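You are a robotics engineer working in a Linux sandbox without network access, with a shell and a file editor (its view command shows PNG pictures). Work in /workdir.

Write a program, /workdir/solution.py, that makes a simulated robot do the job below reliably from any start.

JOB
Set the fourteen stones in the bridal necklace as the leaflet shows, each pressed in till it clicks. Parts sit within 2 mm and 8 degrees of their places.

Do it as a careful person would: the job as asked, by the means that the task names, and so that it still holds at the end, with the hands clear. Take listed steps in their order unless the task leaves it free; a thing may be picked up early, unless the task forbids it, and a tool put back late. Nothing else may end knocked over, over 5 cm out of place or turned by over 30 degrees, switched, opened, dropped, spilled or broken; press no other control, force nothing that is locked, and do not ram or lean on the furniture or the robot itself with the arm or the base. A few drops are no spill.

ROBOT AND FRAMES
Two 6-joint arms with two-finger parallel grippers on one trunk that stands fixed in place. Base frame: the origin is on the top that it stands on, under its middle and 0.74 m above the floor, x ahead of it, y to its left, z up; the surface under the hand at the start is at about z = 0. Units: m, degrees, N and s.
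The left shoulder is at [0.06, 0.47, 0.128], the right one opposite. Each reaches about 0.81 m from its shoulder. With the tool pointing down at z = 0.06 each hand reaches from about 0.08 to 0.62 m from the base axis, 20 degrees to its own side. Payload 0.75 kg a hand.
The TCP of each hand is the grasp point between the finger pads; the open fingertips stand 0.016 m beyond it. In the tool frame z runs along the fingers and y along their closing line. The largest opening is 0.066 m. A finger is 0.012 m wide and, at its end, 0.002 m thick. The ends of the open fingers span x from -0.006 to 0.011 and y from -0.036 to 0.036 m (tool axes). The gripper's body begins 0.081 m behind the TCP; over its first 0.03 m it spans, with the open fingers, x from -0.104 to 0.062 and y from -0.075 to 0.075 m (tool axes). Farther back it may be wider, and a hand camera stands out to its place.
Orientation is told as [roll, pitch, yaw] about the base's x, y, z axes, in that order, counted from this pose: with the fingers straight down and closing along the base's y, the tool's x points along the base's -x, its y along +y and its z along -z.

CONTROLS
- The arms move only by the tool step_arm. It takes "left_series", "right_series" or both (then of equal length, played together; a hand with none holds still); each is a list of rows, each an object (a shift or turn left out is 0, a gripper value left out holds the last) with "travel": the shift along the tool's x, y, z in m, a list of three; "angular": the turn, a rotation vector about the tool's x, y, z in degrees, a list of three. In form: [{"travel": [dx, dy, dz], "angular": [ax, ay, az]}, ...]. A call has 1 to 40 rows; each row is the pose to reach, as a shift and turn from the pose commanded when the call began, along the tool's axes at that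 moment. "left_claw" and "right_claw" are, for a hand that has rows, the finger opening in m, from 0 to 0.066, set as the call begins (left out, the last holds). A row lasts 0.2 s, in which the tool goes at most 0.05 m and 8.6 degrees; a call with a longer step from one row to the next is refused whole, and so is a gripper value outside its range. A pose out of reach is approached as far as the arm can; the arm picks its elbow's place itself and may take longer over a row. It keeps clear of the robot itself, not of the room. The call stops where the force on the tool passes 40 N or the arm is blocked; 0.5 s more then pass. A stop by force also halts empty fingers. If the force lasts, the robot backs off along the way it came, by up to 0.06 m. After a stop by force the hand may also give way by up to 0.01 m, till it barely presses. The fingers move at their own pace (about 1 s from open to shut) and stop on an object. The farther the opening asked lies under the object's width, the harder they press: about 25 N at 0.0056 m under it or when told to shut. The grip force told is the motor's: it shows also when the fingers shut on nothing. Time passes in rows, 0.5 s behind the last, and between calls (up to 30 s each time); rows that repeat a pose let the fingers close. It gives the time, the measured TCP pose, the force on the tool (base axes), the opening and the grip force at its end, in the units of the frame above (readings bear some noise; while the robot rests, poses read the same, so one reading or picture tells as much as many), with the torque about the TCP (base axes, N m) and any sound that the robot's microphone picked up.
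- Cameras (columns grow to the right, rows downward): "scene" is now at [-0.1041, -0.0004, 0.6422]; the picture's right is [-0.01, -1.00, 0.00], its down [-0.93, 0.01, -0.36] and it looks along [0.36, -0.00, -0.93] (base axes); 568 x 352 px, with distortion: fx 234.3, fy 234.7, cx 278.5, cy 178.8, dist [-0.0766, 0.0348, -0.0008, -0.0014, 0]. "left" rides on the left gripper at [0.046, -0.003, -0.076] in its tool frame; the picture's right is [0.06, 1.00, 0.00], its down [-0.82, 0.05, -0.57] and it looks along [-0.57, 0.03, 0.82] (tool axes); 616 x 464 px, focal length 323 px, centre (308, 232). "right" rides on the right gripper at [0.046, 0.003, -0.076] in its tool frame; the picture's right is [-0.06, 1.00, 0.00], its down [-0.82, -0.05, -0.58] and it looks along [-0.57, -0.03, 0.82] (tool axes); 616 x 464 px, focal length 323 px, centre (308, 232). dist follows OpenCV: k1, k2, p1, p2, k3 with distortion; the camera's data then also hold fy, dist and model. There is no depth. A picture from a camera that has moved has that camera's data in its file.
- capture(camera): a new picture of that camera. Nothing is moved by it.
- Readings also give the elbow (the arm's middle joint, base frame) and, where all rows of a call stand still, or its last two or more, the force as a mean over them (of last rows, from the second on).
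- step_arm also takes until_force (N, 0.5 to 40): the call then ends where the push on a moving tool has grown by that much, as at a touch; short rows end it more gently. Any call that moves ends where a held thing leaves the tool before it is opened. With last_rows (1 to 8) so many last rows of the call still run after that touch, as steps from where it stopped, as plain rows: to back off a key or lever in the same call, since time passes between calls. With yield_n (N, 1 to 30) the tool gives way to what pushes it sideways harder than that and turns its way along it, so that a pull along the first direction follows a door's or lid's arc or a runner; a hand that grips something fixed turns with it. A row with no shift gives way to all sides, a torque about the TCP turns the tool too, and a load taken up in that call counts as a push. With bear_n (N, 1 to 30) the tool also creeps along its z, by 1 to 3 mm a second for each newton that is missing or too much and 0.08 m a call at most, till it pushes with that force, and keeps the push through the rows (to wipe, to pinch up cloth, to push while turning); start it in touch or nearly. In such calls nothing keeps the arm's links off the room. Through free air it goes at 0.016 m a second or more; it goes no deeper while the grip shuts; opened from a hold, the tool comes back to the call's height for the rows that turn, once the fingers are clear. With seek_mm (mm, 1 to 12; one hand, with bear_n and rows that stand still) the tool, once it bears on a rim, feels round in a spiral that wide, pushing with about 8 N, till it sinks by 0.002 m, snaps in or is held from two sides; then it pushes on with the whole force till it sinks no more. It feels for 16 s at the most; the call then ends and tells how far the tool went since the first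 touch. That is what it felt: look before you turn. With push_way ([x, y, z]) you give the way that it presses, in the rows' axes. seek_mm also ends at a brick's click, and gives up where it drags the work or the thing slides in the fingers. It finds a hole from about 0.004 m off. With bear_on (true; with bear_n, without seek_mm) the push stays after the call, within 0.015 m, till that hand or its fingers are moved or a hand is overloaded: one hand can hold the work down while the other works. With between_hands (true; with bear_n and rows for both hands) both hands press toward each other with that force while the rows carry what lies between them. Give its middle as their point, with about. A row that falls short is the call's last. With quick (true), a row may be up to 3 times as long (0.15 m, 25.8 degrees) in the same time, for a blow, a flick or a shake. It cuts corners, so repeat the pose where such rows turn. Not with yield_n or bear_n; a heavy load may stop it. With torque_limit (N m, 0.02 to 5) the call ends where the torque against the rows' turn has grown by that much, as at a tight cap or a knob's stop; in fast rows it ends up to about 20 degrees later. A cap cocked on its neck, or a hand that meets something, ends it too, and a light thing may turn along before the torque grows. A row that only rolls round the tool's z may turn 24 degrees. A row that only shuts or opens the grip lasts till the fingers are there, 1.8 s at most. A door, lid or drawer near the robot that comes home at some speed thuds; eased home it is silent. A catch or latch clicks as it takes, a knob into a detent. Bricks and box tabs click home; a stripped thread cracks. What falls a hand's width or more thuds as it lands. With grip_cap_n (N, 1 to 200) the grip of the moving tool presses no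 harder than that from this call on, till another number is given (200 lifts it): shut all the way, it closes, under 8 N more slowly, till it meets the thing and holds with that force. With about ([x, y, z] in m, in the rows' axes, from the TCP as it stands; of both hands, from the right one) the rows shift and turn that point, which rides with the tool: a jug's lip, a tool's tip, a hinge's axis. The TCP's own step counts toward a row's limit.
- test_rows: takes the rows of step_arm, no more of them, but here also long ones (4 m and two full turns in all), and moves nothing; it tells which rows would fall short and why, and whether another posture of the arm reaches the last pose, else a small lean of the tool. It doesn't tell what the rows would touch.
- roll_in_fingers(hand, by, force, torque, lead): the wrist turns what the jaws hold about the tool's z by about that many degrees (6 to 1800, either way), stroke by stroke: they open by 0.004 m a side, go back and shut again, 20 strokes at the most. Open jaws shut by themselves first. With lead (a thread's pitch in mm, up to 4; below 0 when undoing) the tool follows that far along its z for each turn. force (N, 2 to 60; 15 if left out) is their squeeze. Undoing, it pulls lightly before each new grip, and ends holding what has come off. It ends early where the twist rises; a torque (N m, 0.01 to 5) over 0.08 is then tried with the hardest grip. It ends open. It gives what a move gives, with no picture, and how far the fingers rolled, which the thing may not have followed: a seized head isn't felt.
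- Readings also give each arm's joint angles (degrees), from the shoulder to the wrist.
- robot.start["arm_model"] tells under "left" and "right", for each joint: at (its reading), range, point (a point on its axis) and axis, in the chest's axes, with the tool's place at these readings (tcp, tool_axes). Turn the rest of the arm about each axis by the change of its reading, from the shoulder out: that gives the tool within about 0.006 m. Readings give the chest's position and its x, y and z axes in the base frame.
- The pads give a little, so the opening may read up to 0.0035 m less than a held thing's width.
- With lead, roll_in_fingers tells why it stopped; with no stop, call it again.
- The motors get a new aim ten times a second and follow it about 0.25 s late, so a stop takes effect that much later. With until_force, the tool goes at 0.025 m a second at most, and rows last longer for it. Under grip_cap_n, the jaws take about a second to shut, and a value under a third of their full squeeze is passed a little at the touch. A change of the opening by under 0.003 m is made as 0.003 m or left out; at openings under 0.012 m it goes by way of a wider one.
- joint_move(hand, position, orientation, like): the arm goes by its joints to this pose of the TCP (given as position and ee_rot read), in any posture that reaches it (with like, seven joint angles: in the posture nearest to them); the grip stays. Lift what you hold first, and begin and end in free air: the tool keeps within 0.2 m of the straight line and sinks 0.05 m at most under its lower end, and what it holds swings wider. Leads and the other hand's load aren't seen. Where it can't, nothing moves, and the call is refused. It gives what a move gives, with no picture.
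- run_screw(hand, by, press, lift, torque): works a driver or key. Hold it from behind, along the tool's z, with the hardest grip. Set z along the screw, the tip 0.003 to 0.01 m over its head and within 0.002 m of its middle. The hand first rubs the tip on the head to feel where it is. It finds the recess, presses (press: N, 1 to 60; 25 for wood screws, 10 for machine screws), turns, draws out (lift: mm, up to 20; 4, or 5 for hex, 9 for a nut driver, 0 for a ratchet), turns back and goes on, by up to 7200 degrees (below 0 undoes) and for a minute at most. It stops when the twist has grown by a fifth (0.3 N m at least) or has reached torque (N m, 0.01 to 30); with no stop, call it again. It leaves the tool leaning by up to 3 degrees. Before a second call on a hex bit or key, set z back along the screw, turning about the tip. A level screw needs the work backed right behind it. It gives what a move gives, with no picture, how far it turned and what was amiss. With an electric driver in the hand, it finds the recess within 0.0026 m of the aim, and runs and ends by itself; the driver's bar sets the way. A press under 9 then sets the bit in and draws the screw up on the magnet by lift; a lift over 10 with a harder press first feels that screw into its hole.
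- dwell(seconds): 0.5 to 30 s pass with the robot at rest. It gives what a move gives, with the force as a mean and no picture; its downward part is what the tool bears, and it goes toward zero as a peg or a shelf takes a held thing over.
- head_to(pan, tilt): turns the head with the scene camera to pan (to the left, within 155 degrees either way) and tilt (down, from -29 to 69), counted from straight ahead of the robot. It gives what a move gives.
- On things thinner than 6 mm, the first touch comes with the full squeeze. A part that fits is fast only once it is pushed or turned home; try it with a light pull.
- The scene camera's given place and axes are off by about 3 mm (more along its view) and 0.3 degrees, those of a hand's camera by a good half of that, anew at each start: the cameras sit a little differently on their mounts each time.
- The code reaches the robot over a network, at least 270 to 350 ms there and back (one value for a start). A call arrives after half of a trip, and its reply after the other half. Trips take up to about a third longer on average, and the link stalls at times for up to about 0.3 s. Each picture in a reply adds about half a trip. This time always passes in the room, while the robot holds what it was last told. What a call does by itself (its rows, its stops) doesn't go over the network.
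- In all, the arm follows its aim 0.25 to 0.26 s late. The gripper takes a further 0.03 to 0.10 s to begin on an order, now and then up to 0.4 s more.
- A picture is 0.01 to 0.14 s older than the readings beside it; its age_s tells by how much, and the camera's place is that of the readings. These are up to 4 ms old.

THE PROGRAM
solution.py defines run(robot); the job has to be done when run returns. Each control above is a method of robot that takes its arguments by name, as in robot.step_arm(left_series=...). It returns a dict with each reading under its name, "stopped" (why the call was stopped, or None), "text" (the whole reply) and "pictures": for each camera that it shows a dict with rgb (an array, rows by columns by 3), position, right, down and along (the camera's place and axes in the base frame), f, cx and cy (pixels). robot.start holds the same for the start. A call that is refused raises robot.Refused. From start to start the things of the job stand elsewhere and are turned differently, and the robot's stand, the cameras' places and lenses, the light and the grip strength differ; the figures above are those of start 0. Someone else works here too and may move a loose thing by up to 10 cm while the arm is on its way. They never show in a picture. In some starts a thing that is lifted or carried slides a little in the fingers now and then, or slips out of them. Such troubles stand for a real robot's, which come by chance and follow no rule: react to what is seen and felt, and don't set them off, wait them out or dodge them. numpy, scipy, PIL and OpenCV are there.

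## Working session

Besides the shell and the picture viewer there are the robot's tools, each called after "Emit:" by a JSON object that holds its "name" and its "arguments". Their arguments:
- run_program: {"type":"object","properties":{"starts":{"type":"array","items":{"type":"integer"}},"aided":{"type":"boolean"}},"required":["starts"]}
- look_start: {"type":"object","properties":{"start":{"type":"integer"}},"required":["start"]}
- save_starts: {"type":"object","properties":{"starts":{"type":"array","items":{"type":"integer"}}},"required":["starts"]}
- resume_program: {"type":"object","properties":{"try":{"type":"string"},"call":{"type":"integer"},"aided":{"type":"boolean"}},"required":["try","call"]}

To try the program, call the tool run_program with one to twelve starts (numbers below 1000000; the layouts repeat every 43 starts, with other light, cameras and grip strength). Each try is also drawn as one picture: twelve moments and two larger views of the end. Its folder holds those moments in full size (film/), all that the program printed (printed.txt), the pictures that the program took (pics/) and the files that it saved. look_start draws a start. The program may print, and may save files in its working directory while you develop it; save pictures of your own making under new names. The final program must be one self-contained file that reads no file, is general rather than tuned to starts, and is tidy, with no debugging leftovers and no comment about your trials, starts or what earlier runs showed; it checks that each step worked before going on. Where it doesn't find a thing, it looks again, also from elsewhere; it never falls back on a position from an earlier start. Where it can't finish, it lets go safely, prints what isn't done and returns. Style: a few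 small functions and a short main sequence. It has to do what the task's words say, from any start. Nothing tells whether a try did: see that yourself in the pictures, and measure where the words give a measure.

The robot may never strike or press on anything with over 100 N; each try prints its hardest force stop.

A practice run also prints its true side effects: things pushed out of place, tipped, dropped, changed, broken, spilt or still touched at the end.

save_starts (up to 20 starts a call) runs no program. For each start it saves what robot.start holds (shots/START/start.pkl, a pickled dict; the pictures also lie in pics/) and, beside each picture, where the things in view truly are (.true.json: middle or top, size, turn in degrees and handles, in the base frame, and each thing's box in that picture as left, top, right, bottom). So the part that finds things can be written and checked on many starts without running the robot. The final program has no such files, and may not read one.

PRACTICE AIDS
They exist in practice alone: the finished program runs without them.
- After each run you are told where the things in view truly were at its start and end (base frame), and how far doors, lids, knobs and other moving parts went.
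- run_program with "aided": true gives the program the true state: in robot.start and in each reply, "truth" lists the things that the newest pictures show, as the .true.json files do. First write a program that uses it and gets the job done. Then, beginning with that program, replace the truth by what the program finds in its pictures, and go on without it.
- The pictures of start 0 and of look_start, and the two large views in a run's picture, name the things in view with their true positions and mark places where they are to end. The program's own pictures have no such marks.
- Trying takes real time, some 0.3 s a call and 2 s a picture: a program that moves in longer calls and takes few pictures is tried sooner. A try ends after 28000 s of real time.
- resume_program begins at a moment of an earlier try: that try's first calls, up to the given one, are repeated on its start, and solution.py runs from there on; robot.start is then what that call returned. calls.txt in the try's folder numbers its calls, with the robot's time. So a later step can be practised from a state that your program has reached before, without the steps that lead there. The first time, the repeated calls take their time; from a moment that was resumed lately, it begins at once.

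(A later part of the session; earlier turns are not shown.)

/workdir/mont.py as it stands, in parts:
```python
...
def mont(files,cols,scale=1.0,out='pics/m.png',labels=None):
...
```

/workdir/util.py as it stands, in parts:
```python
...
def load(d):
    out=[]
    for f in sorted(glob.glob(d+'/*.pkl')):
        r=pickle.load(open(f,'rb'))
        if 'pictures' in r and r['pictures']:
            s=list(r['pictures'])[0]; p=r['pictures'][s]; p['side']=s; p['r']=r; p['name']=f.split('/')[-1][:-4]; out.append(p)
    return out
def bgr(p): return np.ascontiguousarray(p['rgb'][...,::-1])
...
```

```bash
cd /workdir; grep -v -E "^left_|^chest|^head|_elbow|_joint|torque|joints allow" runs/009*/printed.txt | cut -c1-330
```

```text
cal 241 [ 2.28 -1.6  -2.76 -1.82 -1.6   2.39]
    [ 0.9  -0.31 -0.15 -1.52 -0.52  3.52  0.16  0.12 -0.  ] 1.7608620104133985
cal 193 [-0.07 -0.66 -1.41  0.23  0.06 -0.11]
    [ 1.02 -0.32  0.09 -1.44 -0.72  3.55 -0.37 -0.2  -1.61] 1.7742296636101738
cal 200 [-0.6  -0.54 -0.54 -0.09  0.06 -0.1 ]
    [ 0.96 -0.36  0.16 -1.46 -0.78  3.44  0.25 -0.01 -1.62] 1.7219640714760696
cal 144 [-0.43  0.01 -0.36  0.01  0.19 -0.03]
    [ 0.95 -0.28  0.05 -1.45 -0.72  3.41  0.4  -0.11 -1.84] 1.703442518460241
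cal 198 [-0.02 -0.42 -0.42 -0.09 -0.04 -0.01]
    [ 0.97 -0.23  0.   -1.47 -0.7   3.42  0.53 -0.17 -2.1 ] 1.7120362552355595
servo 7 [13.03 -8.81 19.14]
30 [  75.46 -307.71   21.04] [0.5 0.3 0.9] None
24 [  75.38 -307.81   20.82] [-0.9 -0.5  0.8] None
20 [  75.38 -307.81   20.82] [ 0.2 -0.4  1.9] None
16 [  75.38 -307.81   20.82] [0.  1.1 0.7] None
12 [  75.38 -307.81   20.82] [-0.3 -0.1  0.5] None
8 [  75.38 -307.81   20.82] [-0.9  0.1  1.3] None
4 [  75.38 -307.81   20.82] [-0.2  0.   1. ] None
0 [  75.38 -307.81   20.82] [0.5 0.2 0.7] None
-4 [  75.38 -307.81   20.82] [0.5 0.  1.7] None
-2.5 [  75.31 -307.91   20.74] [-0.4 -1.6  0.3]
-1.0 [  74.64 -307.87   20.61] [0.9 0.3 0.3]
0.5 [  73.93 -308.35   20.57] [ 0.6  0.1 -0.5]
2.0 [  73.99 -309.17   20.59] [-0.1  1.6 -1.2]
3.5 [  73.54 -310.18   20.62] [ 0.3  0.  -1.5]
5.0 [  73.59 -310.2    21.  ] [ 0.8  0.8 -2. ]
6.5 [  73.1  -311.18   21.44] [ 0.2  0.  -3.4]
8.0 [  72.35 -311.     22.03] [ 0.8 -0.7 -2.2]
9.5 [  71.44 -311.07   22.67] [-0.3  1.1 -2.2]
11.0 [  70.83 -310.95   22.73] [ 0.8  0.4 -3.6]
12.5 [  70.82 -310.85   22.94] [ 0.6  1.2 -4.3]
14.0 [  70.83 -310.66   23.18] [ 1.4  1.3 -3.5]
15.5 [  70.9  -310.45   24.13] [ 2.3  2.2 -3. ]
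time: 82.3
right_position: [0.0704, -0.3145, 0.023]
right_ee_rot: [-5.2, -3.6, 55.0]
right_ft_force: [3.3, 3.8, -5.2]
right_mean force: [2.5, 3.4, -4.87]
right_opening: 0.0
right_finger_force: 19.9
the right upper arm leant on something, up to 16 N
hardest press of base, trunk or arm so far: 44 N
stops so far: 1
zg 3.2856747436981095
servo 7 [ 0.61 -0.45  1.42]
track 110 [ 0.82 -0.4  -0.83 -0.19 -0.21  0.33]
42 [ 4.27  0.5  45.33] [ 0.5 -0.2  1.6] 0.0 [] None
38 [ 5.63  1.89 43.36] [-0.9  0.1  1.7] 0.0 [] None
34 [ 5.65  2.1  39.45] [-0.3  1.2  0.6] 0.0 [] None
30 [ 5.73  2.49 35.47] [0.3 0.9 1.6] 0.0 [] None
26 [ 5.53  2.59 32.15] [-1.1  1.1  1. ] 0.0 [] None
[]
22 [ 5.55  4.16 31.76] [-0.9  1.1 11. ] 0.0 [] None
18 [ 5.56  4.19 31.8 ] [-1.8  0.5 13.7] 0.0 [] None
10 [ 5.56  4.38 31.78] [-4.5 -6.6 20.4] 0.0 [] None
0 [ 5.55  4.32 31.79] [ -6.  -13.3  29.6] 0.0 [] None
-10 [ 5.44  5.31 31.79] [1.3 0.7 4.5] 0.0 [] stopped in row 1 (right hand): the force on the tool passed its limit at 40 N (the readings are from after the stop); the commanded pose is now the measured one
time: 116.9
right_position: [0.2578, 0.0212, 0.0297]
right_ee_rot: [1.6, 0.8, 2.0]
right_ft_force: [1.3, 0.7, 4.5]
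right_opening: 0.0
right_finger_force: 0.1
hardest press of base, trunk or arm so far: 49 N
stops so far: 4, the hardest at 49 N
stopped in row 1 (right hand): the force on the tool passed its limit at 40 N (the readings are from after the stop); the commanded pose is now the measured one
servo 7 [ 0.24 -2.1  -2.04]
30 [ 220.21 -286.97   34.06] [-0.1 -0.2  1.3] None
24 [ 220.97 -286.03   28.02] [0.5 0.9 1. ] None
20 [ 220.83 -286.47   24.44] [-0.5 -1.1  0.8] None
16 [ 221.2  -286.71   19.77] [0.  0.9 2.5] None
12 [ 220.89 -287.16   17.33] [-1.  -0.7  8.9] None
8 [ 220.87 -286.77   17.24] [-5.2 -3.2 29.3] None
4 [ 220.78 -287.01   17.22] [ 0.3 -2.9  6.4] stopped in row 1 (right hand): the force on the tool passed its limit at 48 N (the readings are from after the stop); the commanded pose is now the measured one
0 [ 220.79 -286.83   17.25] [-4.5 -4.1 16.3] None
-4 [ 220.8  -286.54   17.15] [-7.3 -7.5 30.9] None
-2.5 [ 220.8  -286.54   17.15] [-7.3 -7.9 30.2]
-1.0 [ 220.78 -286.52   17.15] [-6.7 -6.5 24.8]
0.5 [ 220.76 -286.62   17.13] [-4.6 -5.8 20.9]
2.0 [ 220.77 -286.91   17.16] [-1.5 -3.4 14.8]
3.5 [ 220.81 -287.05   17.14] [-1.5 -3.5 10.9]
5.0 [ 220.8  -287.15   17.05] [ 1.1 -0.3  2.6]
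6.5 [ 219.85 -288.19   17.39] [ 1.1  0.4 -1.3]
8.0 [ 218.96 -289.15   17.51] [-0.4  0.1 -2.2]
9.5 [ 218.47 -288.63   18.65] [-1.1  0.2 -2.4]
11.0 [ 218.65 -288.58   19.91] [-0.2 -0.2 -1.8]
12.5 [ 218.45 -288.66   21.89] [-0.7  0.9 -1.3]
time: 169.6
right_position: [0.2169, -0.2906, 0.0213]
right_ee_rot: [0.4, 1.6, 1.4]
right_ft_force: [-0.5, 0.3, 0.5]
right_mean force: [-0.65, 0.75, -0.53]
right_opening: 0.0124
right_finger_force: 25.4
hardest press of base, trunk or arm so far: 49 N
stops so far: 5, the hardest at 49 N
zg 5.085690945097781
servo 7 [-0.6  -2.33 -3.04]
track 100 [-0.78 -0.58 -0.8   0.    0.06 -0.06]
42 [ 2.41  1.35 47.83] [ 1.2  3.3 -1.3] 12.4 [] None
38 [ 2.6   1.97 46.36] [0.5 3.1 0.9] 12.4 [] None
34 [ 2.78  1.89 44.57] [1.3 1.  0.5] 12.4 [] None
30 [ 2.77  2.12 42.87] [0.5 1.7 0.2] 12.4 [] None
26 [ 2.94  2.61 40.36] [-0.1 -0.2  3. ] 12.4 [] None
[{'name': 'white pearl stone', 'centre': [0.259, -0.009, 0.024], 'size': [0.014, 0.014, 0.012], 'yaw': 180.0, 'tilt': 2, 'foot_top_z': [0.017, 0.03]}]
22 [ 3.02  2.8  40.38] [ 0.3 -0.6 11.1] 12.4 [] None
18 [ 3.83  3.02 40.32] [-0.8 -3.2 13.9] 12.4 [] None
10 [ 3.71  2.82 40.3 ] [-2.3 -7.1 20.7] 12.4 [] None
0 [ 4.47  2.74 35.51] [ -4.1 -10.4  23.5] 13.0 [] None
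-10 [ 4.68  2.9  35.22] [ -7.5 -16.2  33.5] 12.7 [] None
-20 [ 4.67  3.19 35.24] [1.  1.4 4.7] 12.6 [] stopped in row 1 (right hand): the force on the tool passed its limit at 52 N (the readings are from after the stop); the commanded pose is now the measured one
time: 204.4
right_position: [0.264, -0.0129, 0.0332]
right_ee_rot: [2.4, 0.4, 2.1]
right_ft_force: [1.0, 1.4, 4.7]
right_opening: 0.0126
right_finger_force: 25.1
hardest press of base, trunk or arm so far: 49 N
stops so far: 6, the hardest at 52 N
stopped in row 1 (right hand): the force on the tool passed its limit at 52 N (the readings are from after the stop); the commanded pose is now the measured one
servo 7 [ 2.5  -0.91  0.3 ]
30 [110.37 -88.82  34.77] [0.2 1.7 1.1] None
24 [112.93 -88.93  32.52] [-0.8  0.6  1.2] None
20 [112.81 -89.45  28.44] [0.3 0.7 1.6] None
16 [113.96 -90.66  23.84] [-0.4  1.   1.5] None
12 [113.97 -90.95  20.32] [-0.4 -0.1  1.5] None
8 [114.43 -91.19  17.24] [0.6 0.  3.1] None
4 [114.4  -91.1   17.35] [-0.9 -1.2 14. ] None
0 [114.43 -90.98  17.33] [-2.5 -5.9 18.1] None
-4 [114.29 -90.86  17.35] [-4.4 -8.3 27.2] None
-2.5 [114.29 -90.86  17.35] [-4.1 -7.3 28.3]
-1.0 [114.29 -90.86  17.35] [-3.2 -7.1 23.7]
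0.5 [114.29 -90.86  17.35] [-2.4 -6.7 20.8]
2.0 [114.38 -90.99  17.32] [-2.5 -5.  15.6]
3.5 [114.5  -91.25  17.26] [-1.6 -3.7 12.1]
5.0 [114.5  -91.27  17.25] [-1.7 -3.1  9.2]
6.5 [114.5  -91.26  17.26] [-1.2 -1.9 11.8]
8.0 [114.5  -91.18  17.26] [-0.5 -0.8 11.3]
9.5 [114.5  -91.26  17.26] [ 0.1 -0.8  7.2]
11.0 [114.5  -91.35  17.26] [0.2 1.2 5.2]
12.5 [114.48 -93.06  17.41] [ 0.1 -1.1  0.5]
14.0 [114.4  -93.48  17.42] [-0.1  1.4 -0.7]
15.5 [114.29 -94.69  17.21] [-0.5 -0.8 -0.8]
17.0 [113.75 -95.97  17.26] [-0.9 -0.9 -1.1]
18.5 [113.46 -96.48  17.26] [-0.9 -0.6 -1.1]
20.0 [113.37 -96.95  17.64] [-0.2 -1.7 -2.1]
21.5 [113.48 -96.47  18.45] [ 0.2 -0.2 -1. ]
23.0 [113.48 -96.46  18.65] [ 0.  -1.1 -3.4]
24.5 [113.31 -96.52  19.51] [-0.2  0.2 -2.6]
26.0 [113.32 -96.38  21.56] [ 0.5  0.1 -2. ]
time: 265.9
right_position: [0.1142, -0.0995, 0.0207]
right_ee_rot: [-0.6, 1.7, 28.2]
right_ft_force: [-0.4, 0.2, 0.5]
right_mean force: [-0.27, 0.32, -0.43]
right_opening: 0.0124
right_finger_force: 24.7
hardest press of base, trunk or arm so far: 49 N
stops so far: 6, the hardest at 52 N
zg 4.742041190226416
servo 7 [ 1.92 -0.57  1.08]
track 36 [ 0.17 -0.23 -0.42 -0.12  0.22 -0.  ]
42 [ 1.83  1.25 46.17] [ 1.3  4.4 -0.3] 12.4 [] None
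38 [ 1.73  0.8  43.7 ] [1.6 3.2 0.1] 12.4 [] None
34 [ 1.62  0.59 41.39] [0.6 2.4 0.1] 12.4 [] None
30 [ 2.12  0.57 39.62] [0.9 2.3 0.8] 12.4 [] None
26 [ 2.42  0.27 37.62] [0.8 2.7 5.6] 12.4 [] None
[{'name': 'white pearl stone', 'centre': [0.257, -0.012, 0.021], 'size': [0.014, 0.014, 0.012], 'yaw': 144.0, 'tilt': 90, 'foot_top_z': [0.013, 0.03]}, {'name': 'red oval stone', 'centre': [0.219, -0.003, 0.021], 'size': [0.014, 0.021, 0.012], 'yaw': -88.0, 'tilt': 1, 'foot_top_z': [0.015, 0.028]}]
22 [ 2.6   0.46 37.51] [-1.  1. 10.] 12.4 [] None
18 [ 2.58  0.46 37.45] [-0.6 -1.2 13.2] 12.4 [] None
10 [ 2.38  0.21 36.36] [-2.8 -3.9 18.1] 12.6 [('heard', 'snap')] None
0 [ 2.35  0.2  36.37] [ -5.5 -11.1  29.7] 12.6 [] None
-10 [ 2.44  0.21 35.37] [1.  1.4 4.2] 12.7 [] stopped in row 1 (right hand): the force on the tool passed its limit at 45 N (the readings are from after the stop); the commanded pose is now the measured one
time: 299.2
right_position: [0.2233, -0.0077, 0.0334]
right_ee_rot: [2.0, 0.5, 2.1]
right_ft_force: [1.0, 1.4, 4.2]
right_opening: 0.0127
right_finger_force: 24.9
hardest press of base, trunk or arm so far: 49 N
stops so far: 7, the hardest at 52 N
stopped in row 1 (right hand): the force on the tool passed its limit at 45 N (the readings are from after the stop); the commanded pose is now the measured one
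```

```bash
cd /workdir; ls; cat lib2.py; cat util.py; cat mont.py; cat tab.py
```

```text
an1.py
an2.py
an3.py
ba.pk
ba1.py
ba2.py
ba3.pk
ba3.py
lib0.py
lib1.py
lib2.py
mont.py
pics
runs
shots
show.py
solution.py
start0
tab.py
tab2.py
util.py
import numpy as np, cv2, pickle
from scipy.spatial.transform import Rotation as Rot
from scipy.optimize import least_squares
np.set_printoptions(precision=2,suppress=True,linewidth=200)
# millimetres, radians
DOWN = np.diag([-1., 1., -1.])
JOINTS=[0,1,3,4,5,6]
inv=np.linalg.inv
def pose(p=(0,0,0), R=np.eye(3)):
    T=np.eye(4); T[:3,:3]=R; T[:3,3]=p; return T
def rot(v): return Rot.from_rotvec(v).as_matrix()
def ori(rpy): return Rot.from_euler('xyz', rpy, degrees=True).as_matrix() @ DOWN
def rotvec(R): return Rot.from_matrix(R).as_rotvec()
def apply(T,X): return np.asarray(X)@T[:3,:3].T+T[:3,3]
def unit(v): return v/np.linalg.norm(v,axis=-1,keepdims=True)
def polar(r,deg): a=np.radians(deg); return np.stack([-r*np.cos(a),r*np.sin(a)],-1)
def camT(p): return pose(np.array(p['position'])*1000,Rot.from_matrix(np.array([p['right'],p['down'],p['along']]).T).as_matrix())
def proj(p,T,X):
    c=(np.asarray(X)-T[:3,3])@T[:3,:3]
    return c[...,:2]/np.maximum(c[...,2:],1)*p['f']+[p['cx'],p['cy']]
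def back(p,T,uv,z):
    uv=np.asarray(uv,float)
    d=np.concatenate([(uv-[p['cx'],p['cy']])/p['f'],np.ones(uv.shape[:-1]+(1,))],-1)@T[:3,:3].T
    return T[:3,3]+d*((z-T[2,3])/d[...,2])[...,None]
def finger_mask(p,M,w):
    m=np.zeros(p['rgb'].shape[:2],np.uint8)
    for s in(-1,1):
        X=np.array([[9,w/2-1,16],[-4,w/2-1,16],[-22,w/2-1,-70],[10,w/2+70,-70],[20,w/2+50,-30],[14,w/2+14,-15]])*[1,s,1]
        u=proj(p,M,X);cv2.fillConvexPoly(m,cv2.convexHull(u.astype(np.int32)),1)
    return m>0
def along(c,n):
    a,b=c[:-1,None],c[1:,None];X=a+(b-a)*np.linspace(.1,.9,n)[:,None];d=unit(b-a)+0*X
    return X.reshape(-1,2),np.stack([-d[...,1],d[...,0]],-1).reshape(-1,2)
def contour(cam):
    X=[];N=[];K=[]
    def add(p,z,n,k): X.append(np.c_[p,np.broadcast_to(z,len(p))]);N.append(n);K.append(np.broadcast_to(k,len(p)))
    p,n=along(polar(np.array([58,85.6,122,122,122,122,122,122,122,85.6,58]),[-87.8,-87.8,-66,-44,-22,0,22,44,66,87.8,87.8]),14)
    far=((cam[:2]-p)*n).sum(1)<0;add(p[far],15.2,n[far],0)
    for side,ang in((-1,np.linspace(-160,160,60)),(1,np.r_[95:160:12j,-95:-160:12j])):
        r=np.c_[polar(1,ang),0*ang];c=r*54.45+[0,0,16.8];n=unit(np.cross(np.cross(r,[0,0,1]),c-cam));n*=np.sign((n*r).sum(1))[:,None]*side
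        c=c+2.3*n;add(c[:,:2],c[:,2],r[:,:2]*side,0)
    u=polar(1,np.arange(0,360,45))
    for c in polar(90,np.arange(-65,66,13)): add(c+2.6*u,15.05,-u,1)
    for c in [(-48.7,0),(30.7,37.1),(30.7,-37.1),(-142.9,16.3),(-142.9,-16.3)]: add(c+2.15*u,17.5,u,0)
    p,n=along(np.array([[-165,-126.5],[-165,126.5],[68.3,126.5],[68.3,-126.5],[-165,-126.5]]),20)
    far=((cam[:2]-p)*n).sum(1)<0;add(p[far],12,-n[far],2)
    return np.concatenate(X),np.concatenate(N),np.concatenate(K)
def measure(p,im,T,rng):
    X,N,K=contour(T[:3,3]);N=np.c_[N,0*K];uv=proj(p,T,X);tn=proj(p,T,X+np.cross(N,[0,0,.1]))-uv;n=unit(np.c_[tn[:,1],-tn[:,0]])
    n*=np.sign(((proj(p,T,X+N*.1)-uv)*n).sum(1))[:,None]
    s=np.arange(-rng-4,rng+4.01,.5);q=(uv[:,None]+n[:,None]*s[:,None]).astype(np.float32)
    v=cv2.remap(im,q[...,0],q[...,1],cv2.INTER_LINEAR,borderValue=(np.nan,)*3)
    ch=v@np.float32([.3,.59,.11]);W=v.shape[1];sl=lambda d:slice(8+d,W-8+d)
    g=ch[:,sl(-1)]-ch[:,sl(1)];ins=v[:,sl(-4)];outs=v[:,sl(7)];near=v[:,sl(4)];ins2=v[:,sl(-8)]
    gold=(ins[...,0]>80)&(ins[...,0]>=ins[...,2]-8)
    navy=(outs.max(-1)<140)&(outs[...,2]>.75*outs[...,1])&(outs[...,2]>.6*outs[...,0])
    ok=np.choose(K[:,None],[gold&navy,gold&(near[...,0]>near[...,1]+10)&(near[...,2]>.5*near[...,1]),(ins2[...,1]>ins2[...,0]+5)&(ins2[...,1]>90)&navy])
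    g=np.nan_to_num(g);ok[:,1:-1]&=(g[:,1:-1]>=g[:,2:])&(g[:,1:-1]>=g[:,:-2]);ok[:,[0,-1]]=False
    k=np.argmax(g*ok*(1-.3*np.abs(s[8:-8])/rng),1).clip(1,g.shape[1]-2);i=np.arange(len(k))
    a,b,c=g[i,k-1],g[i,k],g[i,k+1];good=ok[i,k]&(b>8)
    off=s[8:-8][k]+.25*(a-c)/(a-2*b+c-1e-9)
    return X[good],(uv+n*off[:,None])[good],n[good]
def nudge(T,x): return T@pose([0,0,100])@pose(x[:3],rot(x[3:]/57.3))@pose([0,0,-100])
def track(p,T0,mask,rngs,sig):
    im=cv2.GaussianBlur(p['rgb'].astype(np.float32),(0,0),.6);im[mask]=np.nan;x=np.zeros(6)
    for rng in rngs:
        X,m,n=measure(p,im,nudge(T0,x),rng)
        f=lambda x:((proj(p,nudge(T0,x),X)-m)*n).sum(1)
        r0=f(x);J=np.array([(f(x+e*1e-3)-r0)*1e3 for e in np.eye(6)]).T;d=np.zeros(6);s=max(.5,rng/4)
        for k in range(8):
            r=r0+J@d;w=1/(s*s+r*r)/2;H=(J.T*w)@J+np.diag(1/np.square(sig));d=-np.linalg.solve(H,(J.T*w)@r0+x/np.square(sig))
        x=x+d
    return nudge(T0,x),int((np.abs(r)<1).sum()),x
class Kin:
    def __init__(s, start, side):
        m=start['arm_model'][side]; chest=np.array(start['chest position'])
        s.at=np.radians(m['at'])[JOINTS]; s.pts=(np.array(m['point'])[JOINTS]+chest)*1000
        s.ax=unit(np.array(m['axis'])[JOINTS])
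        s.lim=np.radians(m['range'])[JOINTS]
        s.home=pose((np.array(m['tcp'])+chest)*1000, Rot.from_matrix(np.array(m['tool_axes']).T).as_matrix())
    def fkj(s,q):
        T=np.eye(4); P=[];A=[]
        for p,a,R in zip(s.pts,s.ax,rot(s.ax*(q-s.at)[:,None])):
            P.append(T[:3,:3]@p+T[:3,3]);A.append(T[:3,:3]@a); T=T@pose(p-R@p,R)
        T=T@s.home
        return T, np.r_[np.cross(A,T[:3,3]-P).T,np.array(A).T*100]
    def fk(s,q): return s.fkj(q)[0]
    def ik(s,G,q,damp=0):
        q0=np.array(q,float);q=q0.copy()
        for _ in range(40):
            T,J=s.fkj(q); e=np.r_[G[:3,3]-T[:3,3],100*rotvec(G[:3,:3]@T[:3,:3].T)]
            d=np.linalg.solve(J.T@J+(damp+1)*np.eye(6),J.T@e+damp*(q0-q)); q+=d/max(1,np.abs(d).max()/.3)
            if np.abs(d).max()<1e-6: break
        return q
LOG=[]
def dump(robot): pickle.dump((LOG,{k:v for k,v in robot.start.items()}),open('log.pk','wb'))
class Arm(Kin):
    def __init__(s, robot, side):
        super().__init__(robot.start,side)
        s.robot, s.side = robot, side; s.dq=np.zeros(6)
        s.read(robot.start); s.qc=s.q.copy(); s.M=inv(s.T)@camT(robot.start['pictures'][side]);s.M0=s.M.copy()
    def read(s, r):
        s.r = r
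        s.T=pose(np.array(r[s.side+'_position'])*1000,ori(r[s.side+'_ee_rot']))
        s.q=s.ik(s.T,np.radians(r[s.side+'_joint angles'])[JOINTS],1e4)
        s.F=np.array(r.get(s.side+'_mean force',r[s.side+'_ft_force']))
        s.open = r[s.side+'_opening']*1000
        return r
    def tool(s): return s.fk(s.q+s.dq)
    def play(s,qs,claw=None,**kw):
        I=inv(s.fk(s.qc)); rows=[]
        for q in qs:
            D=I@s.fk(q); rows.append(dict(travel=list(D[:3,3]/1000),angular=list(np.degrees(rotvec(D[:3,:3])))))
        a={s.side+'_series':rows}
        if claw is not None: a[s.side+'_claw']=claw/1000
        r=s.read(s.robot.step_arm(**a, **kw)); s.qc=np.array(qs[-1]); return r
    def goq(s,q,hold=0,step=25,**kw):
        A,B=s.fk(s.qc),s.fk(q)
        n=int(max(1,np.ceil(np.linalg.norm(A[:3,3]-B[:3,3])/step),np.ceil(np.degrees(np.abs(q-s.qc).max())/5.5)))
        qs=[s.qc+(q-s.qc)*k/n for k in range(1,n+1)]+[q]*hold
        for k in range(0,len(qs),40): r=s.play(qs[k:k+40],**kw)
        return r
    def solve(s,G):
        sg=1 if s.side=='left' else -1
        az=np.arctan2(G[1,3]-s.pts[0][1],G[0,3]-s.pts[0][0]);yaw=np.arctan2(-G[0,1],G[1,1])
        q0=np.array([-sg*az,.4,1.2,0,1.5,(sg*(yaw-az)+np.pi)%(2*np.pi)-np.pi])
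        return s.ik(G,q0)-s.dq
    def go(s,G,**kw): return s.goq(s.solve(G),**kw)
    def rec(s,tag='',pic=False,**kw):
        d=dict(tag=tag,qc=s.qc.copy(),q=s.q.copy(),dq=s.dq.copy(),M=s.M.copy(),M0=s.M0,F=s.F.copy(),T=s.T.copy(),tool=s.tool(),open=s.open,r={k:v for k,v in s.r.items() if k!='pictures'},side=s.side,**kw)
        if pic: c=s.robot.capture(camera=s.side); d['pic']=c['pictures'][s.side]; d['truth']=c.get('truth')
        LOG.append(d)
        return d
def at(x,y,z,yaw=0,pitch=0): return pose([x,y,z],Rot.from_euler('z',yaw,degrees=True).as_matrix()@ori([0,pitch,0]))
def calibrate(A,N,park=None):
    D=[];sg=1 if A.side=='left' else -1
    for x,y,z,yaw,pitch in [(-70,0,120,0,20),(-70,0,70,0,0),(-70,0,80,-70*sg,0),(-60,0,80,-150*sg,0),(-60,0,80,50*sg,0)]:
        A.go(N@at(x,y,z,yaw,pitch),claw=66,hold=2);d=A.rec('cal',True);p=d['pic']
        T,n,e=track(p,inv(N)@A.tool()@A.M,finger_mask(p,A.M,A.open),[25,20,15,10,8,6,4,3,2] if not D else [10,8,6,4,3,2],[10,10,10,4,4,4]);print('cal',n,e)
        D.append((A.q.copy(),N@T))
        def f(x):
            o=[]
            for q,T in D:
                E=inv(T@pose([0,0,120]))@A.fk(q+x[:6]/57.3)@pose(x[6:])@A.M0@pose([0,0,120]);o+=list(E[:3,3]/.4)+list(rotvec(E[:3,:3])*57.3/.15)
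            return np.r_[o,x[:6]/2,x[6:]/1.3]
        r=least_squares(f,np.zeros(9));A.dq=r.x[:6]/57.3;A.M=pose(r.x[6:])@A.M0;print('   ',r.x,np.abs(r.fun).max())
import pickle,glob,cv2,numpy as np
from mont import mont
def load(d):
    out=[]
    for f in sorted(glob.glob(d+'/*.pkl')):
        r=pickle.load(open(f,'rb'))
        if 'pictures' in r and r['pictures']:
            s=list(r['pictures'])[0]; p=r['pictures'][s]; p['side']=s; p['r']=r; p['name']=f.split('/')[-1][:-4]; out.append(p)
    return out
def bgr(p): return np.ascontiguousarray(p['rgb'][...,::-1])
def camT(p):
    T=np.eye(4);T[:3,:3]=np.array([p['right'],p['down'],p['along']]).T
    u,_,v=np.linalg.svd(T[:3,:3]);T[:3,:3]=u@v;T[:3,3]=p['position'];return T
def proj(p,T,X):
    c=(np.asarray(X)-T[:3,3])@T[:3,:3]
    return np.stack([p['cx']+p['f']*c[...,0]/c[...,2],p['cy']+p['f']*c[...,1]/c[...,2]],-1)
def back(p,T,uv,z):
    uv=np.asarray(uv,float)
    d=np.stack([(uv[...,0]-p['cx'])/p['f'],(uv[...,1]-p['cy'])/p['f'],np.ones(uv.shape[:-1])],-1)@T[:3,:3].T
    return T[:3,3]+d*((z-T[2,3])/d[...,2])[...,None]
def rect(p,T,c,z,half=0.125,res=0.0003):
    g=np.arange(-half,half,res);X,Y=np.meshgrid(g,g,indexing='ij')
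    uv=proj(p,T,np.stack([c[0]+X,c[1]+Y,np.full_like(X,z)],-1)).astype(np.float32)
    return cv2.remap(bgr(p),uv[...,0],uv[...,1],cv2.INTER_CUBIC)
import cv2,sys,numpy as np
def mont(files,cols,scale=1.0,out='pics/m.png',labels=None):
    ims=[f if not isinstance(f,str) else cv2.imread(f) for f in files]
    ims=[cv2.resize(i,None,fx=scale,fy=scale,interpolation=cv2.INTER_CUBIC if scale>1 else cv2.INTER_AREA) for i in ims]
    h=max(i.shape[0] for i in ims);w=max(i.shape[1] for i in ims)
    rows=(len(ims)+cols-1)//cols
    M=np.zeros((rows*h,cols*w,3),np.uint8)
    for k,i in enumerate(ims):
        i=i.copy()
        if labels: cv2.putText(i,str(labels[k]),(3,14),0,0.45,(0,0,0),3);cv2.putText(i,str(labels[k]),(3,14),0,0.45,(0,255,255),1)
        M[k//cols*h:k//cols*h+i.shape[0],k%cols*w:k%cols*w+i.shape[1]]=i
    cv2.imwrite(out,M)
if __name__=='__main__':
    mont(sys.argv[4:],int(sys.argv[1]),float(sys.argv[2]),sys.argv[3],[f.split('/')[-1][:-4] for f in sys.argv[4:]])
import json,sys,glob
for s in map(int,sys.argv[1:]):
    th={}
    for c in ['scene','left','right']:
        for t in json.load(open(f'shots/{s}/pics/000_{c}.true.json'))['things']:
            th[(t['name'],tuple(t['centre']))]=t
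    print('START',s)
    for t in th.values():
        print('  ',t['name'].ljust(20),t['centre'],t['size'],t['yaw'],t['tilt'],t['foot_top_z'],{k:v for k,v in t.items() if k not in('name','centre','size','yaw','tilt','foot_top_z','box')} or '')
```

```bash
cd /workdir; diff <(cat lib2.py) solution.py; ls runs runs/009_start0; python3 -c "
import pickle
LOG,start=pickle.load(open('runs/009_start0/log.pk','rb'))
print(len(LOG))
for i,l in enumerate(LOG):
    if l.get('pic') is not None: print(i,{k:(v if k in('tag','hand','opening') else type(v).__name__) for k,v in l.items()})
"
```

```text
146a147,185
> def servo(A,G,tol=.7,n=8,**kw):
>     q=A.solve(G);A.goq(q,hold=1,**kw)
>     for k in range(n):
>         e=G[:3,3]-A.tool()[:3,3]
>         if np.abs(e).max()<tol: break
>         A.goq(A.qc+(q-A.q),hold=1)
>     print('servo',k,G[:3,3]-A.tool()[:3,3])
> def run(robot):
>     L=Arm(robot,'left'); R=Arm(robot,'right')
>     L.go(at(270,350,200))
>     N=pose([322.6,20,0]);A=R
>     calibrate(A,N)
>     for name,(x,y),yaw,slot in [('sq',(83,-333),137-90,polar(73,0)),('pearl',(216,-288),0,polar(73,-26)),('oval',(108,-90),-63+90,polar(107,-13))]:
>         A.go(at(x,y,120,yaw),claw=34);A.rec('over',True)
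>         A.go(at(x,y,70,yaw));A.rec('over',True)
>         c=np.array([x,y])+2.5*np.array([np.cos(np.radians(yaw)),np.sin(np.radians(yaw))])
>         servo(A,at(*c,40,yaw));A.rec('near',True)
>         off=A.qc-A.q
>         for z in (30,24,20,16,12,8,4,0,-4):
>             A.goq(A.solve(at(*c,z,yaw))+off);print(z,A.tool()[:3,3],A.F,A.r['stopped'])
>         A.rec('touch',True);z0=A.tool()[2,3]
>         for k in range(40):
>             z+=1.5;A.goq(A.solve(at(*c,z,yaw))+off);print(z,A.tool()[:3,3],A.F)
>             if A.tool()[2,3]>z0+3: break
>         A.rec('pre',True)
>         A.goq(A.qc,claw=0,hold=5);print(A.r['text']);A.rec('grip',True);zg=A.tool()[2,3]-z0;print('zg',zg)
>         A.go(at(*c,90,yaw));A.rec('lift',True)
>         s=apply(N,[*slot,0])
>         A.go(at(s[0]+2.5,s[1],90));A.go(at(s[0]+2.5,s[1],55));A.rec('slot',True)
>         servo(A,at(s[0]+2.5,s[1],48));d=A.rec('slot',True);p=d['pic']
>         T,n,e=track(p,inv(N)@A.tool()@A.M,finger_mask(p,A.M,A.open),[6,4,3,2],[2,2,2,.5,.5,.5]);print('track',n,e)
>         off=A.qc-A.q
>         for z in (42,38,34,30,26,22,18,10,0,-10,-20,-30):
>             r=A.goq(A.solve(at(s[0]+2.5,s[1],z))+off);print(z,A.tool()[:3,3]-s,A.F,A.open,[(k,v) for k,v in r.items() if 'sound' in k or 'hear' in k],r['stopped'])
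>             if z in(26,-30): A.rec('down',True);print([t for t in r['truth'] if 'stone' in t['name'] and abs(t['centre'][1]*1000-s[1])<20] if isinstance(r['truth'],list) else r['truth'])
>             if r['stopped']: break
>         print(r['text'])
>         A.go(at(s[0]+2.5,s[1],30));A.goq(A.qc,claw=24,hold=3);A.go(at(s[0],s[1],80));A.rec('after',True)
>     dump(robot)
runs:
002_start1
005_start0
006_start0
007_start0
008_start0
009_start0

runs/009_start0:
calls.txt
film
film.png
log.pk
pics
printed.txt
solution.py
38
0 {'tag': 'cal', 'qc': 'ndarray', 'q': 'ndarray', 'dq': 'ndarray', 'M': 'ndarray', 'M0': 'ndarray', 'F': 'ndarray', 'T': 'ndarray', 'tool': 'ndarray', 'open': 'float', 'r': 'dict', 'side': 'str', 'pic': 'dict', 'truth': 'list'}
1 {'tag': 'cal', 'qc': 'ndarray', 'q': 'ndarray', 'dq': 'ndarray', 'M': 'ndarray', 'M0': 'ndarray', 'F': 'ndarray', 'T': 'ndarray', 'tool': 'ndarray', 'open': 'float', 'r': 'dict', 'side': 'str', 'pic': 'dict', 'truth': 'list'}
2 {'tag': 'cal', 'qc': 'ndarray', 'q': 'ndarray', 'dq': 'ndarray', 'M': 'ndarray', 'M0': 'ndarray', 'F': 'ndarray', 'T': 'ndarray', 'tool': 'ndarray', 'open': 'float', 'r': 'dict', 'side': 'str', 'pic': 'dict', 'truth': 'list'}
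3 {'tag': 'cal', 'qc': 'ndarray', 'q': 'ndarray', 'dq': 'ndarray', 'M': 'ndarray', 'M0': 'ndarray', 'F': 'ndarray', 'T': 'ndarray', 'tool': 'ndarray', 'open': 'float', 'r': 'dict', 'side': 'str', 'pic': 'dict', 'truth': 'list'}
4 {'tag': 'cal', 'qc': 'ndarray', 'q': 'ndarray', 'dq': 'ndarray', 'M': 'ndarray', 'M0': 'ndarray', 'F': 'ndarray', 'T': 'ndarray', 'tool': 'ndarray', 'open': 'float', 'r': 'dict', 'side': 'str', 'pic': 'dict', 'truth': 'list'}
5 {'tag': 'over', 'qc': 'ndarray', 'q': 'ndarray', 'dq': 'ndarray', 'M': 'ndarray', 'M0': 'ndarray', 'F': 'ndarray', 'T': 'ndarray', 'tool': 'ndarray', 'open': 'float', 'r': 'dict', 'side': 'str', 'pic': 'dict', 'truth': 'list'}
6 {'tag': 'over', 'qc': 'ndarray', 'q': 'ndarray', 'dq': 'ndarray', 'M': 'ndarray', 'M0': 'ndarray', 'F': 'ndarray', 'T': 'ndarray', 'tool': 'ndarray', 'open': 'float', 'r': 'dict', 'side': 'str', 'pic': 'dict', 'truth': 'list'}
7 {'tag': 'near', 'qc': 'ndarray', 'q': 'ndarray', 'dq': 'ndarray', 'M': 'ndarray', 'M0': 'ndarray', 'F': 'ndarray', 'T': 'ndarray', 'tool': 'ndarray', 'open': 'float', 'r': 'dict', 'side': 'str', 'pic': 'dict', 'truth': 'list'}
8 {'tag': 'touch', 'qc': 'ndarray', 'q': 'ndarray', 'dq': 'ndarray', 'M': 'ndarray', 'M0': 'ndarray', 'F': 'ndarray', 'T': 'ndarray', 'tool': 'ndarray', 'open': 'float', 'r': 'dict', 'side': 'str', 'pic': 'dict', 'truth': 'list'}
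9 {'tag': 'pre', 'qc': 'ndarray', 'q': 'ndarray', 'dq': 'ndarray', 'M': 'ndarray', 'M0': 'ndarray', 'F': 'ndarray', 'T': 'ndarray', 'tool': 'ndarray', 'open': 'float', 'r': 'dict', 'side': 'str', 'pic': 'dict', 'truth': 'list'}
10 {'tag': 'grip', 'qc': 'ndarray', 'q': 'ndarray', 'dq': 'ndarray', 'M': 'ndarray', 'M0': 'ndarray', 'F': 'ndarray', 'T': 'ndarray', 'tool': 'ndarray', 'open': 'float', 'r': 'dict', 'side': 'str', 'pic': 'dict', 'truth': 'list'}
11 {'tag': 'lift', 'qc': 'ndarray', 'q': 'ndarray', 'dq': 'ndarray', 'M': 'ndarray', 'M0': 'ndarray', 'F': 'ndarray', 'T': 'ndarray', 'tool': 'ndarray', 'open': 'float', 'r': 'dict', 'side': 'str', 'pic': 'dict', 'truth': 'list'}
12 {'tag': 'slot', 'qc': 'ndarray', 'q': 'ndarray', 'dq': 'ndarray', 'M': 'ndarray', 'M0': 'ndarray', 'F': 'ndarray', 'T': 'ndarray', 'tool': 'ndarray', 'open': 'float', 'r': 'dict', 'side': 'str', 'pic': 'dict', 'truth': 'list'}
13 {'tag': 'slot', 'qc': 'ndarray', 'q': 'ndarray', 'dq': 'ndarray', 'M': 'ndarray', 'M0': 'ndarray', 'F': 'ndarray', 'T': 'ndarray', 'tool': 'ndarray', 'open': 'float', 'r': 'dict', 'side': 'str', 'pic': 'dict', 'truth': 'list'}
14 {'tag': 'down', 'qc': 'ndarray', 'q': 'ndarray', 'dq': 'ndarray', 'M': 'ndarray', 'M0': 'ndarray', 'F': 'ndarray', 'T': 'ndarray', 'tool': 'ndarray', 'open': 'float', 'r': 'dict', 'side': 'str', 'pic': 'dict', 'truth': 'list'}
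15 {'tag': 'after', 'qc': 'ndarray', 'q': 'ndarray', 'dq': 'ndarray', 'M': 'ndarray', 'M0': 'ndarray', 'F': 'ndarray', 'T': 'ndarray', 'tool': 'ndarray', 'open': 'float', 'r': 'dict', 'side': 'str', 'pic': 'dict', 'truth': 'list'}
16 {'tag': 'over', 'qc': 'ndarray', 'q': 'ndarray', 'dq': 'ndarray', 'M': 'ndarray', 'M0': 'ndarray', 'F': 'ndarray', 'T': 'ndarray', 'tool': 'ndarray', 'open': 'float', 'r': 'dict', 'side': 'str', 'pic': 'dict', 'truth': 'list'}
17 {'tag': 'over', 'qc': 'ndarray', 'q': 'ndarray', 'dq': 'ndarray', 'M': 'ndarray', 'M0': 'ndarray', 'F': 'ndarray', 'T': 'ndarray', 'tool': 'ndarray', 'open': 'float', 'r': 'dict', 'side': 'str', 'pic': 'dict', 'truth': 'list'}
18 {'tag': 'near', 'qc': 'ndarray', 'q': 'ndarray', 'dq': 'ndarray', 'M': 'ndarray', 'M0': 'ndarray', 'F': 'ndarray', 'T': 'ndarray', 'tool': 'ndarray', 'open': 'float', 'r': 'dict', 'side': 'str', 'pic': 'dict', 'truth': 'list'}
19 {'tag': 'touch', 'qc': 'ndarray', 'q': 'ndarray', 'dq': 'ndarray', 'M': 'ndarray', 'M0': 'ndarray', 'F': 'ndarray', 'T': 'ndarray', 'tool': 'ndarray', 'open': 'float', 'r': 'dict', 'side': 'str', 'pic': 'dict', 'truth': 'list'}
20 {'tag': 'pre', 'qc': 'ndarray', 'q': 'ndarray', 'dq': 'ndarray', 'M': 'ndarray', 'M0': 'ndarray', 'F': 'ndarray', 'T': 'ndarray', 'tool': 'ndarray', 'open': 'float', 'r': 'dict', 'side': 'str', 'pic': 'dict', 'truth': 'list'}
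21 {'tag': 'grip', 'qc': 'ndarray', 'q': 'ndarray', 'dq': 'ndarray', 'M': 'ndarray', 'M0': 'ndarray', 'F': 'ndarray', 'T': 'ndarray', 'tool': 'ndarray', 'open': 'float', 'r': 'dict', 'side': 'str', 'pic': 'dict', 'truth': 'list'}
22 {'tag': 'lift', 'qc': 'ndarray', 'q': 'ndarray', 'dq': 'ndarray', 'M': 'ndarray', 'M0': 'ndarray', 'F': 'ndarray', 'T': 'ndarray', 'tool': 'ndarray', 'open': 'float', 'r': 'dict', 'side': 'str', 'pic': 'dict', 'truth': 'list'}
23 {'tag': 'slot', 'qc': 'ndarray', 'q': 'ndarray', 'dq': 'ndarray', 'M': 'ndarray', 'M0': 'ndarray', 'F': 'ndarray', 'T': 'ndarray', 'tool': 'ndarray', 'open': 'float', 'r': 'dict', 'side': 'str', 'pic': 'dict', 'truth': 'list'}
24 {'tag': 'slot', 'qc': 'ndarray', 'q': 'ndarray', 'dq': 'ndarray', 'M': 'ndarray', 'M0': 'ndarray', 'F': 'ndarray', 'T': 'ndarray', 'tool': 'ndarray', 'open': 'float', 'r': 'dict', 'side': 'str', 'pic': 'dict', 'truth': 'list'}
25 {'tag': 'down', 'qc': 'ndarray', 'q': 'ndarray', 'dq': 'ndarray', 'M': 'ndarray', 'M0': 'ndarray', 'F': 'ndarray', 'T': 'ndarray', 'tool': 'ndarray', 'open': 'float', 'r': 'dict', 'side': 'str', 'pic': 'dict', 'truth': 'list'}
26 {'tag': 'after', 'qc': 'ndarray', 'q': 'ndarray', 'dq': 'ndarray', 'M': 'ndarray', 'M0': 'ndarray', 'F': 'ndarray', 'T': 'ndarray', 'tool': 'ndarray', 'open': 'float', 'r': 'dict', 'side': 'str', 'pic': 'dict', 'truth': 'list'}
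27 {'tag': 'over', 'qc': 'ndarray', 'q': 'ndarray', 'dq': 'ndarray', 'M': 'ndarray', 'M0': 'ndarray', 'F': 'ndarray', 'T': 'ndarray', 'tool': 'ndarray', 'open': 'float', 'r': 'dict', 'side': 'str', 'pic': 'dict', 'truth': 'list'}
28 {'tag': 'over', 'qc': 'ndarray', 'q': 'ndarray', 'dq': 'ndarray', 'M': 'ndarray', 'M0': 'ndarray', 'F': 'ndarray', 'T': 'ndarray', 'tool': 'ndarray', 'open': 'float', 'r': 'dict', 'side': 'str', 'pic': 'dict', 'truth': 'list'}
29 {'tag': 'near', 'qc': 'ndarray', 'q': 'ndarray', 'dq': 'ndarray', 'M': 'ndarray', 'M0': 'ndarray', 'F': 'ndarray', 'T': 'ndarray', 'tool': 'ndarray', 'open': 'float', 'r': 'dict', 'side': 'str', 'pic': 'dict', 'truth': 'list'}
30 {'tag': 'touch', 'qc': 'ndarray', 'q': 'ndarray', 'dq': 'ndarray', 'M': 'ndarray', 'M0': 'ndarray', 'F': 'ndarray', 'T': 'ndarray', 'tool': 'ndarray', 'open': 'float', 'r': 'dict', 'side': 'str', 'pic': 'dict', 'truth': 'list'}
31 {'tag': 'pre', 'qc': 'ndarray', 'q': 'ndarray', 'dq': 'ndarray', 'M': 'ndarray', 'M0': 'ndarray', 'F': 'ndarray', 'T': 'ndarray', 'tool': 'ndarray', 'open': 'float', 'r': 'dict', 'side': 'str', 'pic': 'dict', 'truth': 'list'}
32 {'tag': 'grip', 'qc': 'ndarray', 'q': 'ndarray', 'dq': 'ndarray', 'M': 'ndarray', 'M0': 'ndarray', 'F': 'ndarray', 'T': 'ndarray', 'tool': 'ndarray', 'open': 'float', 'r': 'dict', 'side': 'str', 'pic': 'dict', 'truth': 'list'}
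33 {'tag': 'lift', 'qc': 'ndarray', 'q': 'ndarray', 'dq': 'ndarray', 'M': 'ndarray', 'M0': 'ndarray', 'F': 'ndarray', 'T': 'ndarray', 'tool': 'ndarray', 'open': 'float', 'r': 'dict', 'side': 'str', 'pic': 'dict', 'truth': 'list'}
34 {'tag': 'slot', 'qc': 'ndarray', 'q': 'ndarray', 'dq': 'ndarray', 'M': 'ndarray', 'M0': 'ndarray', 'F': 'ndarray', 'T': 'ndarray', 'tool': 'ndarray', 'open': 'float', 'r': 'dict', 'side': 'str', 'pic': 'dict', 'truth': 'list'}
35 {'tag': 'slot', 'qc': 'ndarray', 'q': 'ndarray', 'dq': 'ndarray', 'M': 'ndarray', 'M0': 'ndarray', 'F': 'ndarray', 'T': 'ndarray', 'tool': 'ndarray', 'open': 'float', 'r': 'dict', 'side': 'str', 'pic': 'dict', 'truth': 'list'}
36 {'tag': 'down', 'qc': 'ndarray', 'q': 'ndarray', 'dq': 'ndarray', 'M': 'ndarray', 'M0': 'ndarray', 'F': 'ndarray', 'T': 'ndarray', 'tool': 'ndarray', 'open': 'float', 'r': 'dict', 'side': 'str', 'pic': 'dict', 'truth': 'list'}
37 {'tag': 'after', 'qc': 'ndarray', 'q': 'ndarray', 'dq': 'ndarray', 'M': 'ndarray', 'M0': 'ndarray', 'F': 'ndarray', 'T': 'ndarray', 'tool': 'ndarray', 'open': 'float', 'r': 'dict', 'side': 'str', 'pic': 'dict', 'truth': 'list'}
```

```bash
cd /workdir; python3 -c "
import pickle
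from util import *
LOG,start=pickle.load(open('runs/009_start0/log.pk','rb'))
I=[16,17,18,21,22,24]
mont([bgr(LOG[i]['pic']) for i in I],3,1,'pics/m.png',[str(i)+LOG[i]['tag'] for i in I])
I=[27,28,29,32,35,37]
mont([bgr(LOG[i]['pic']) for i in I],3,1,'pics/m2.png',[str(i)+LOG[i]['tag'] for i in I])
"
```

```text
(no output)
```

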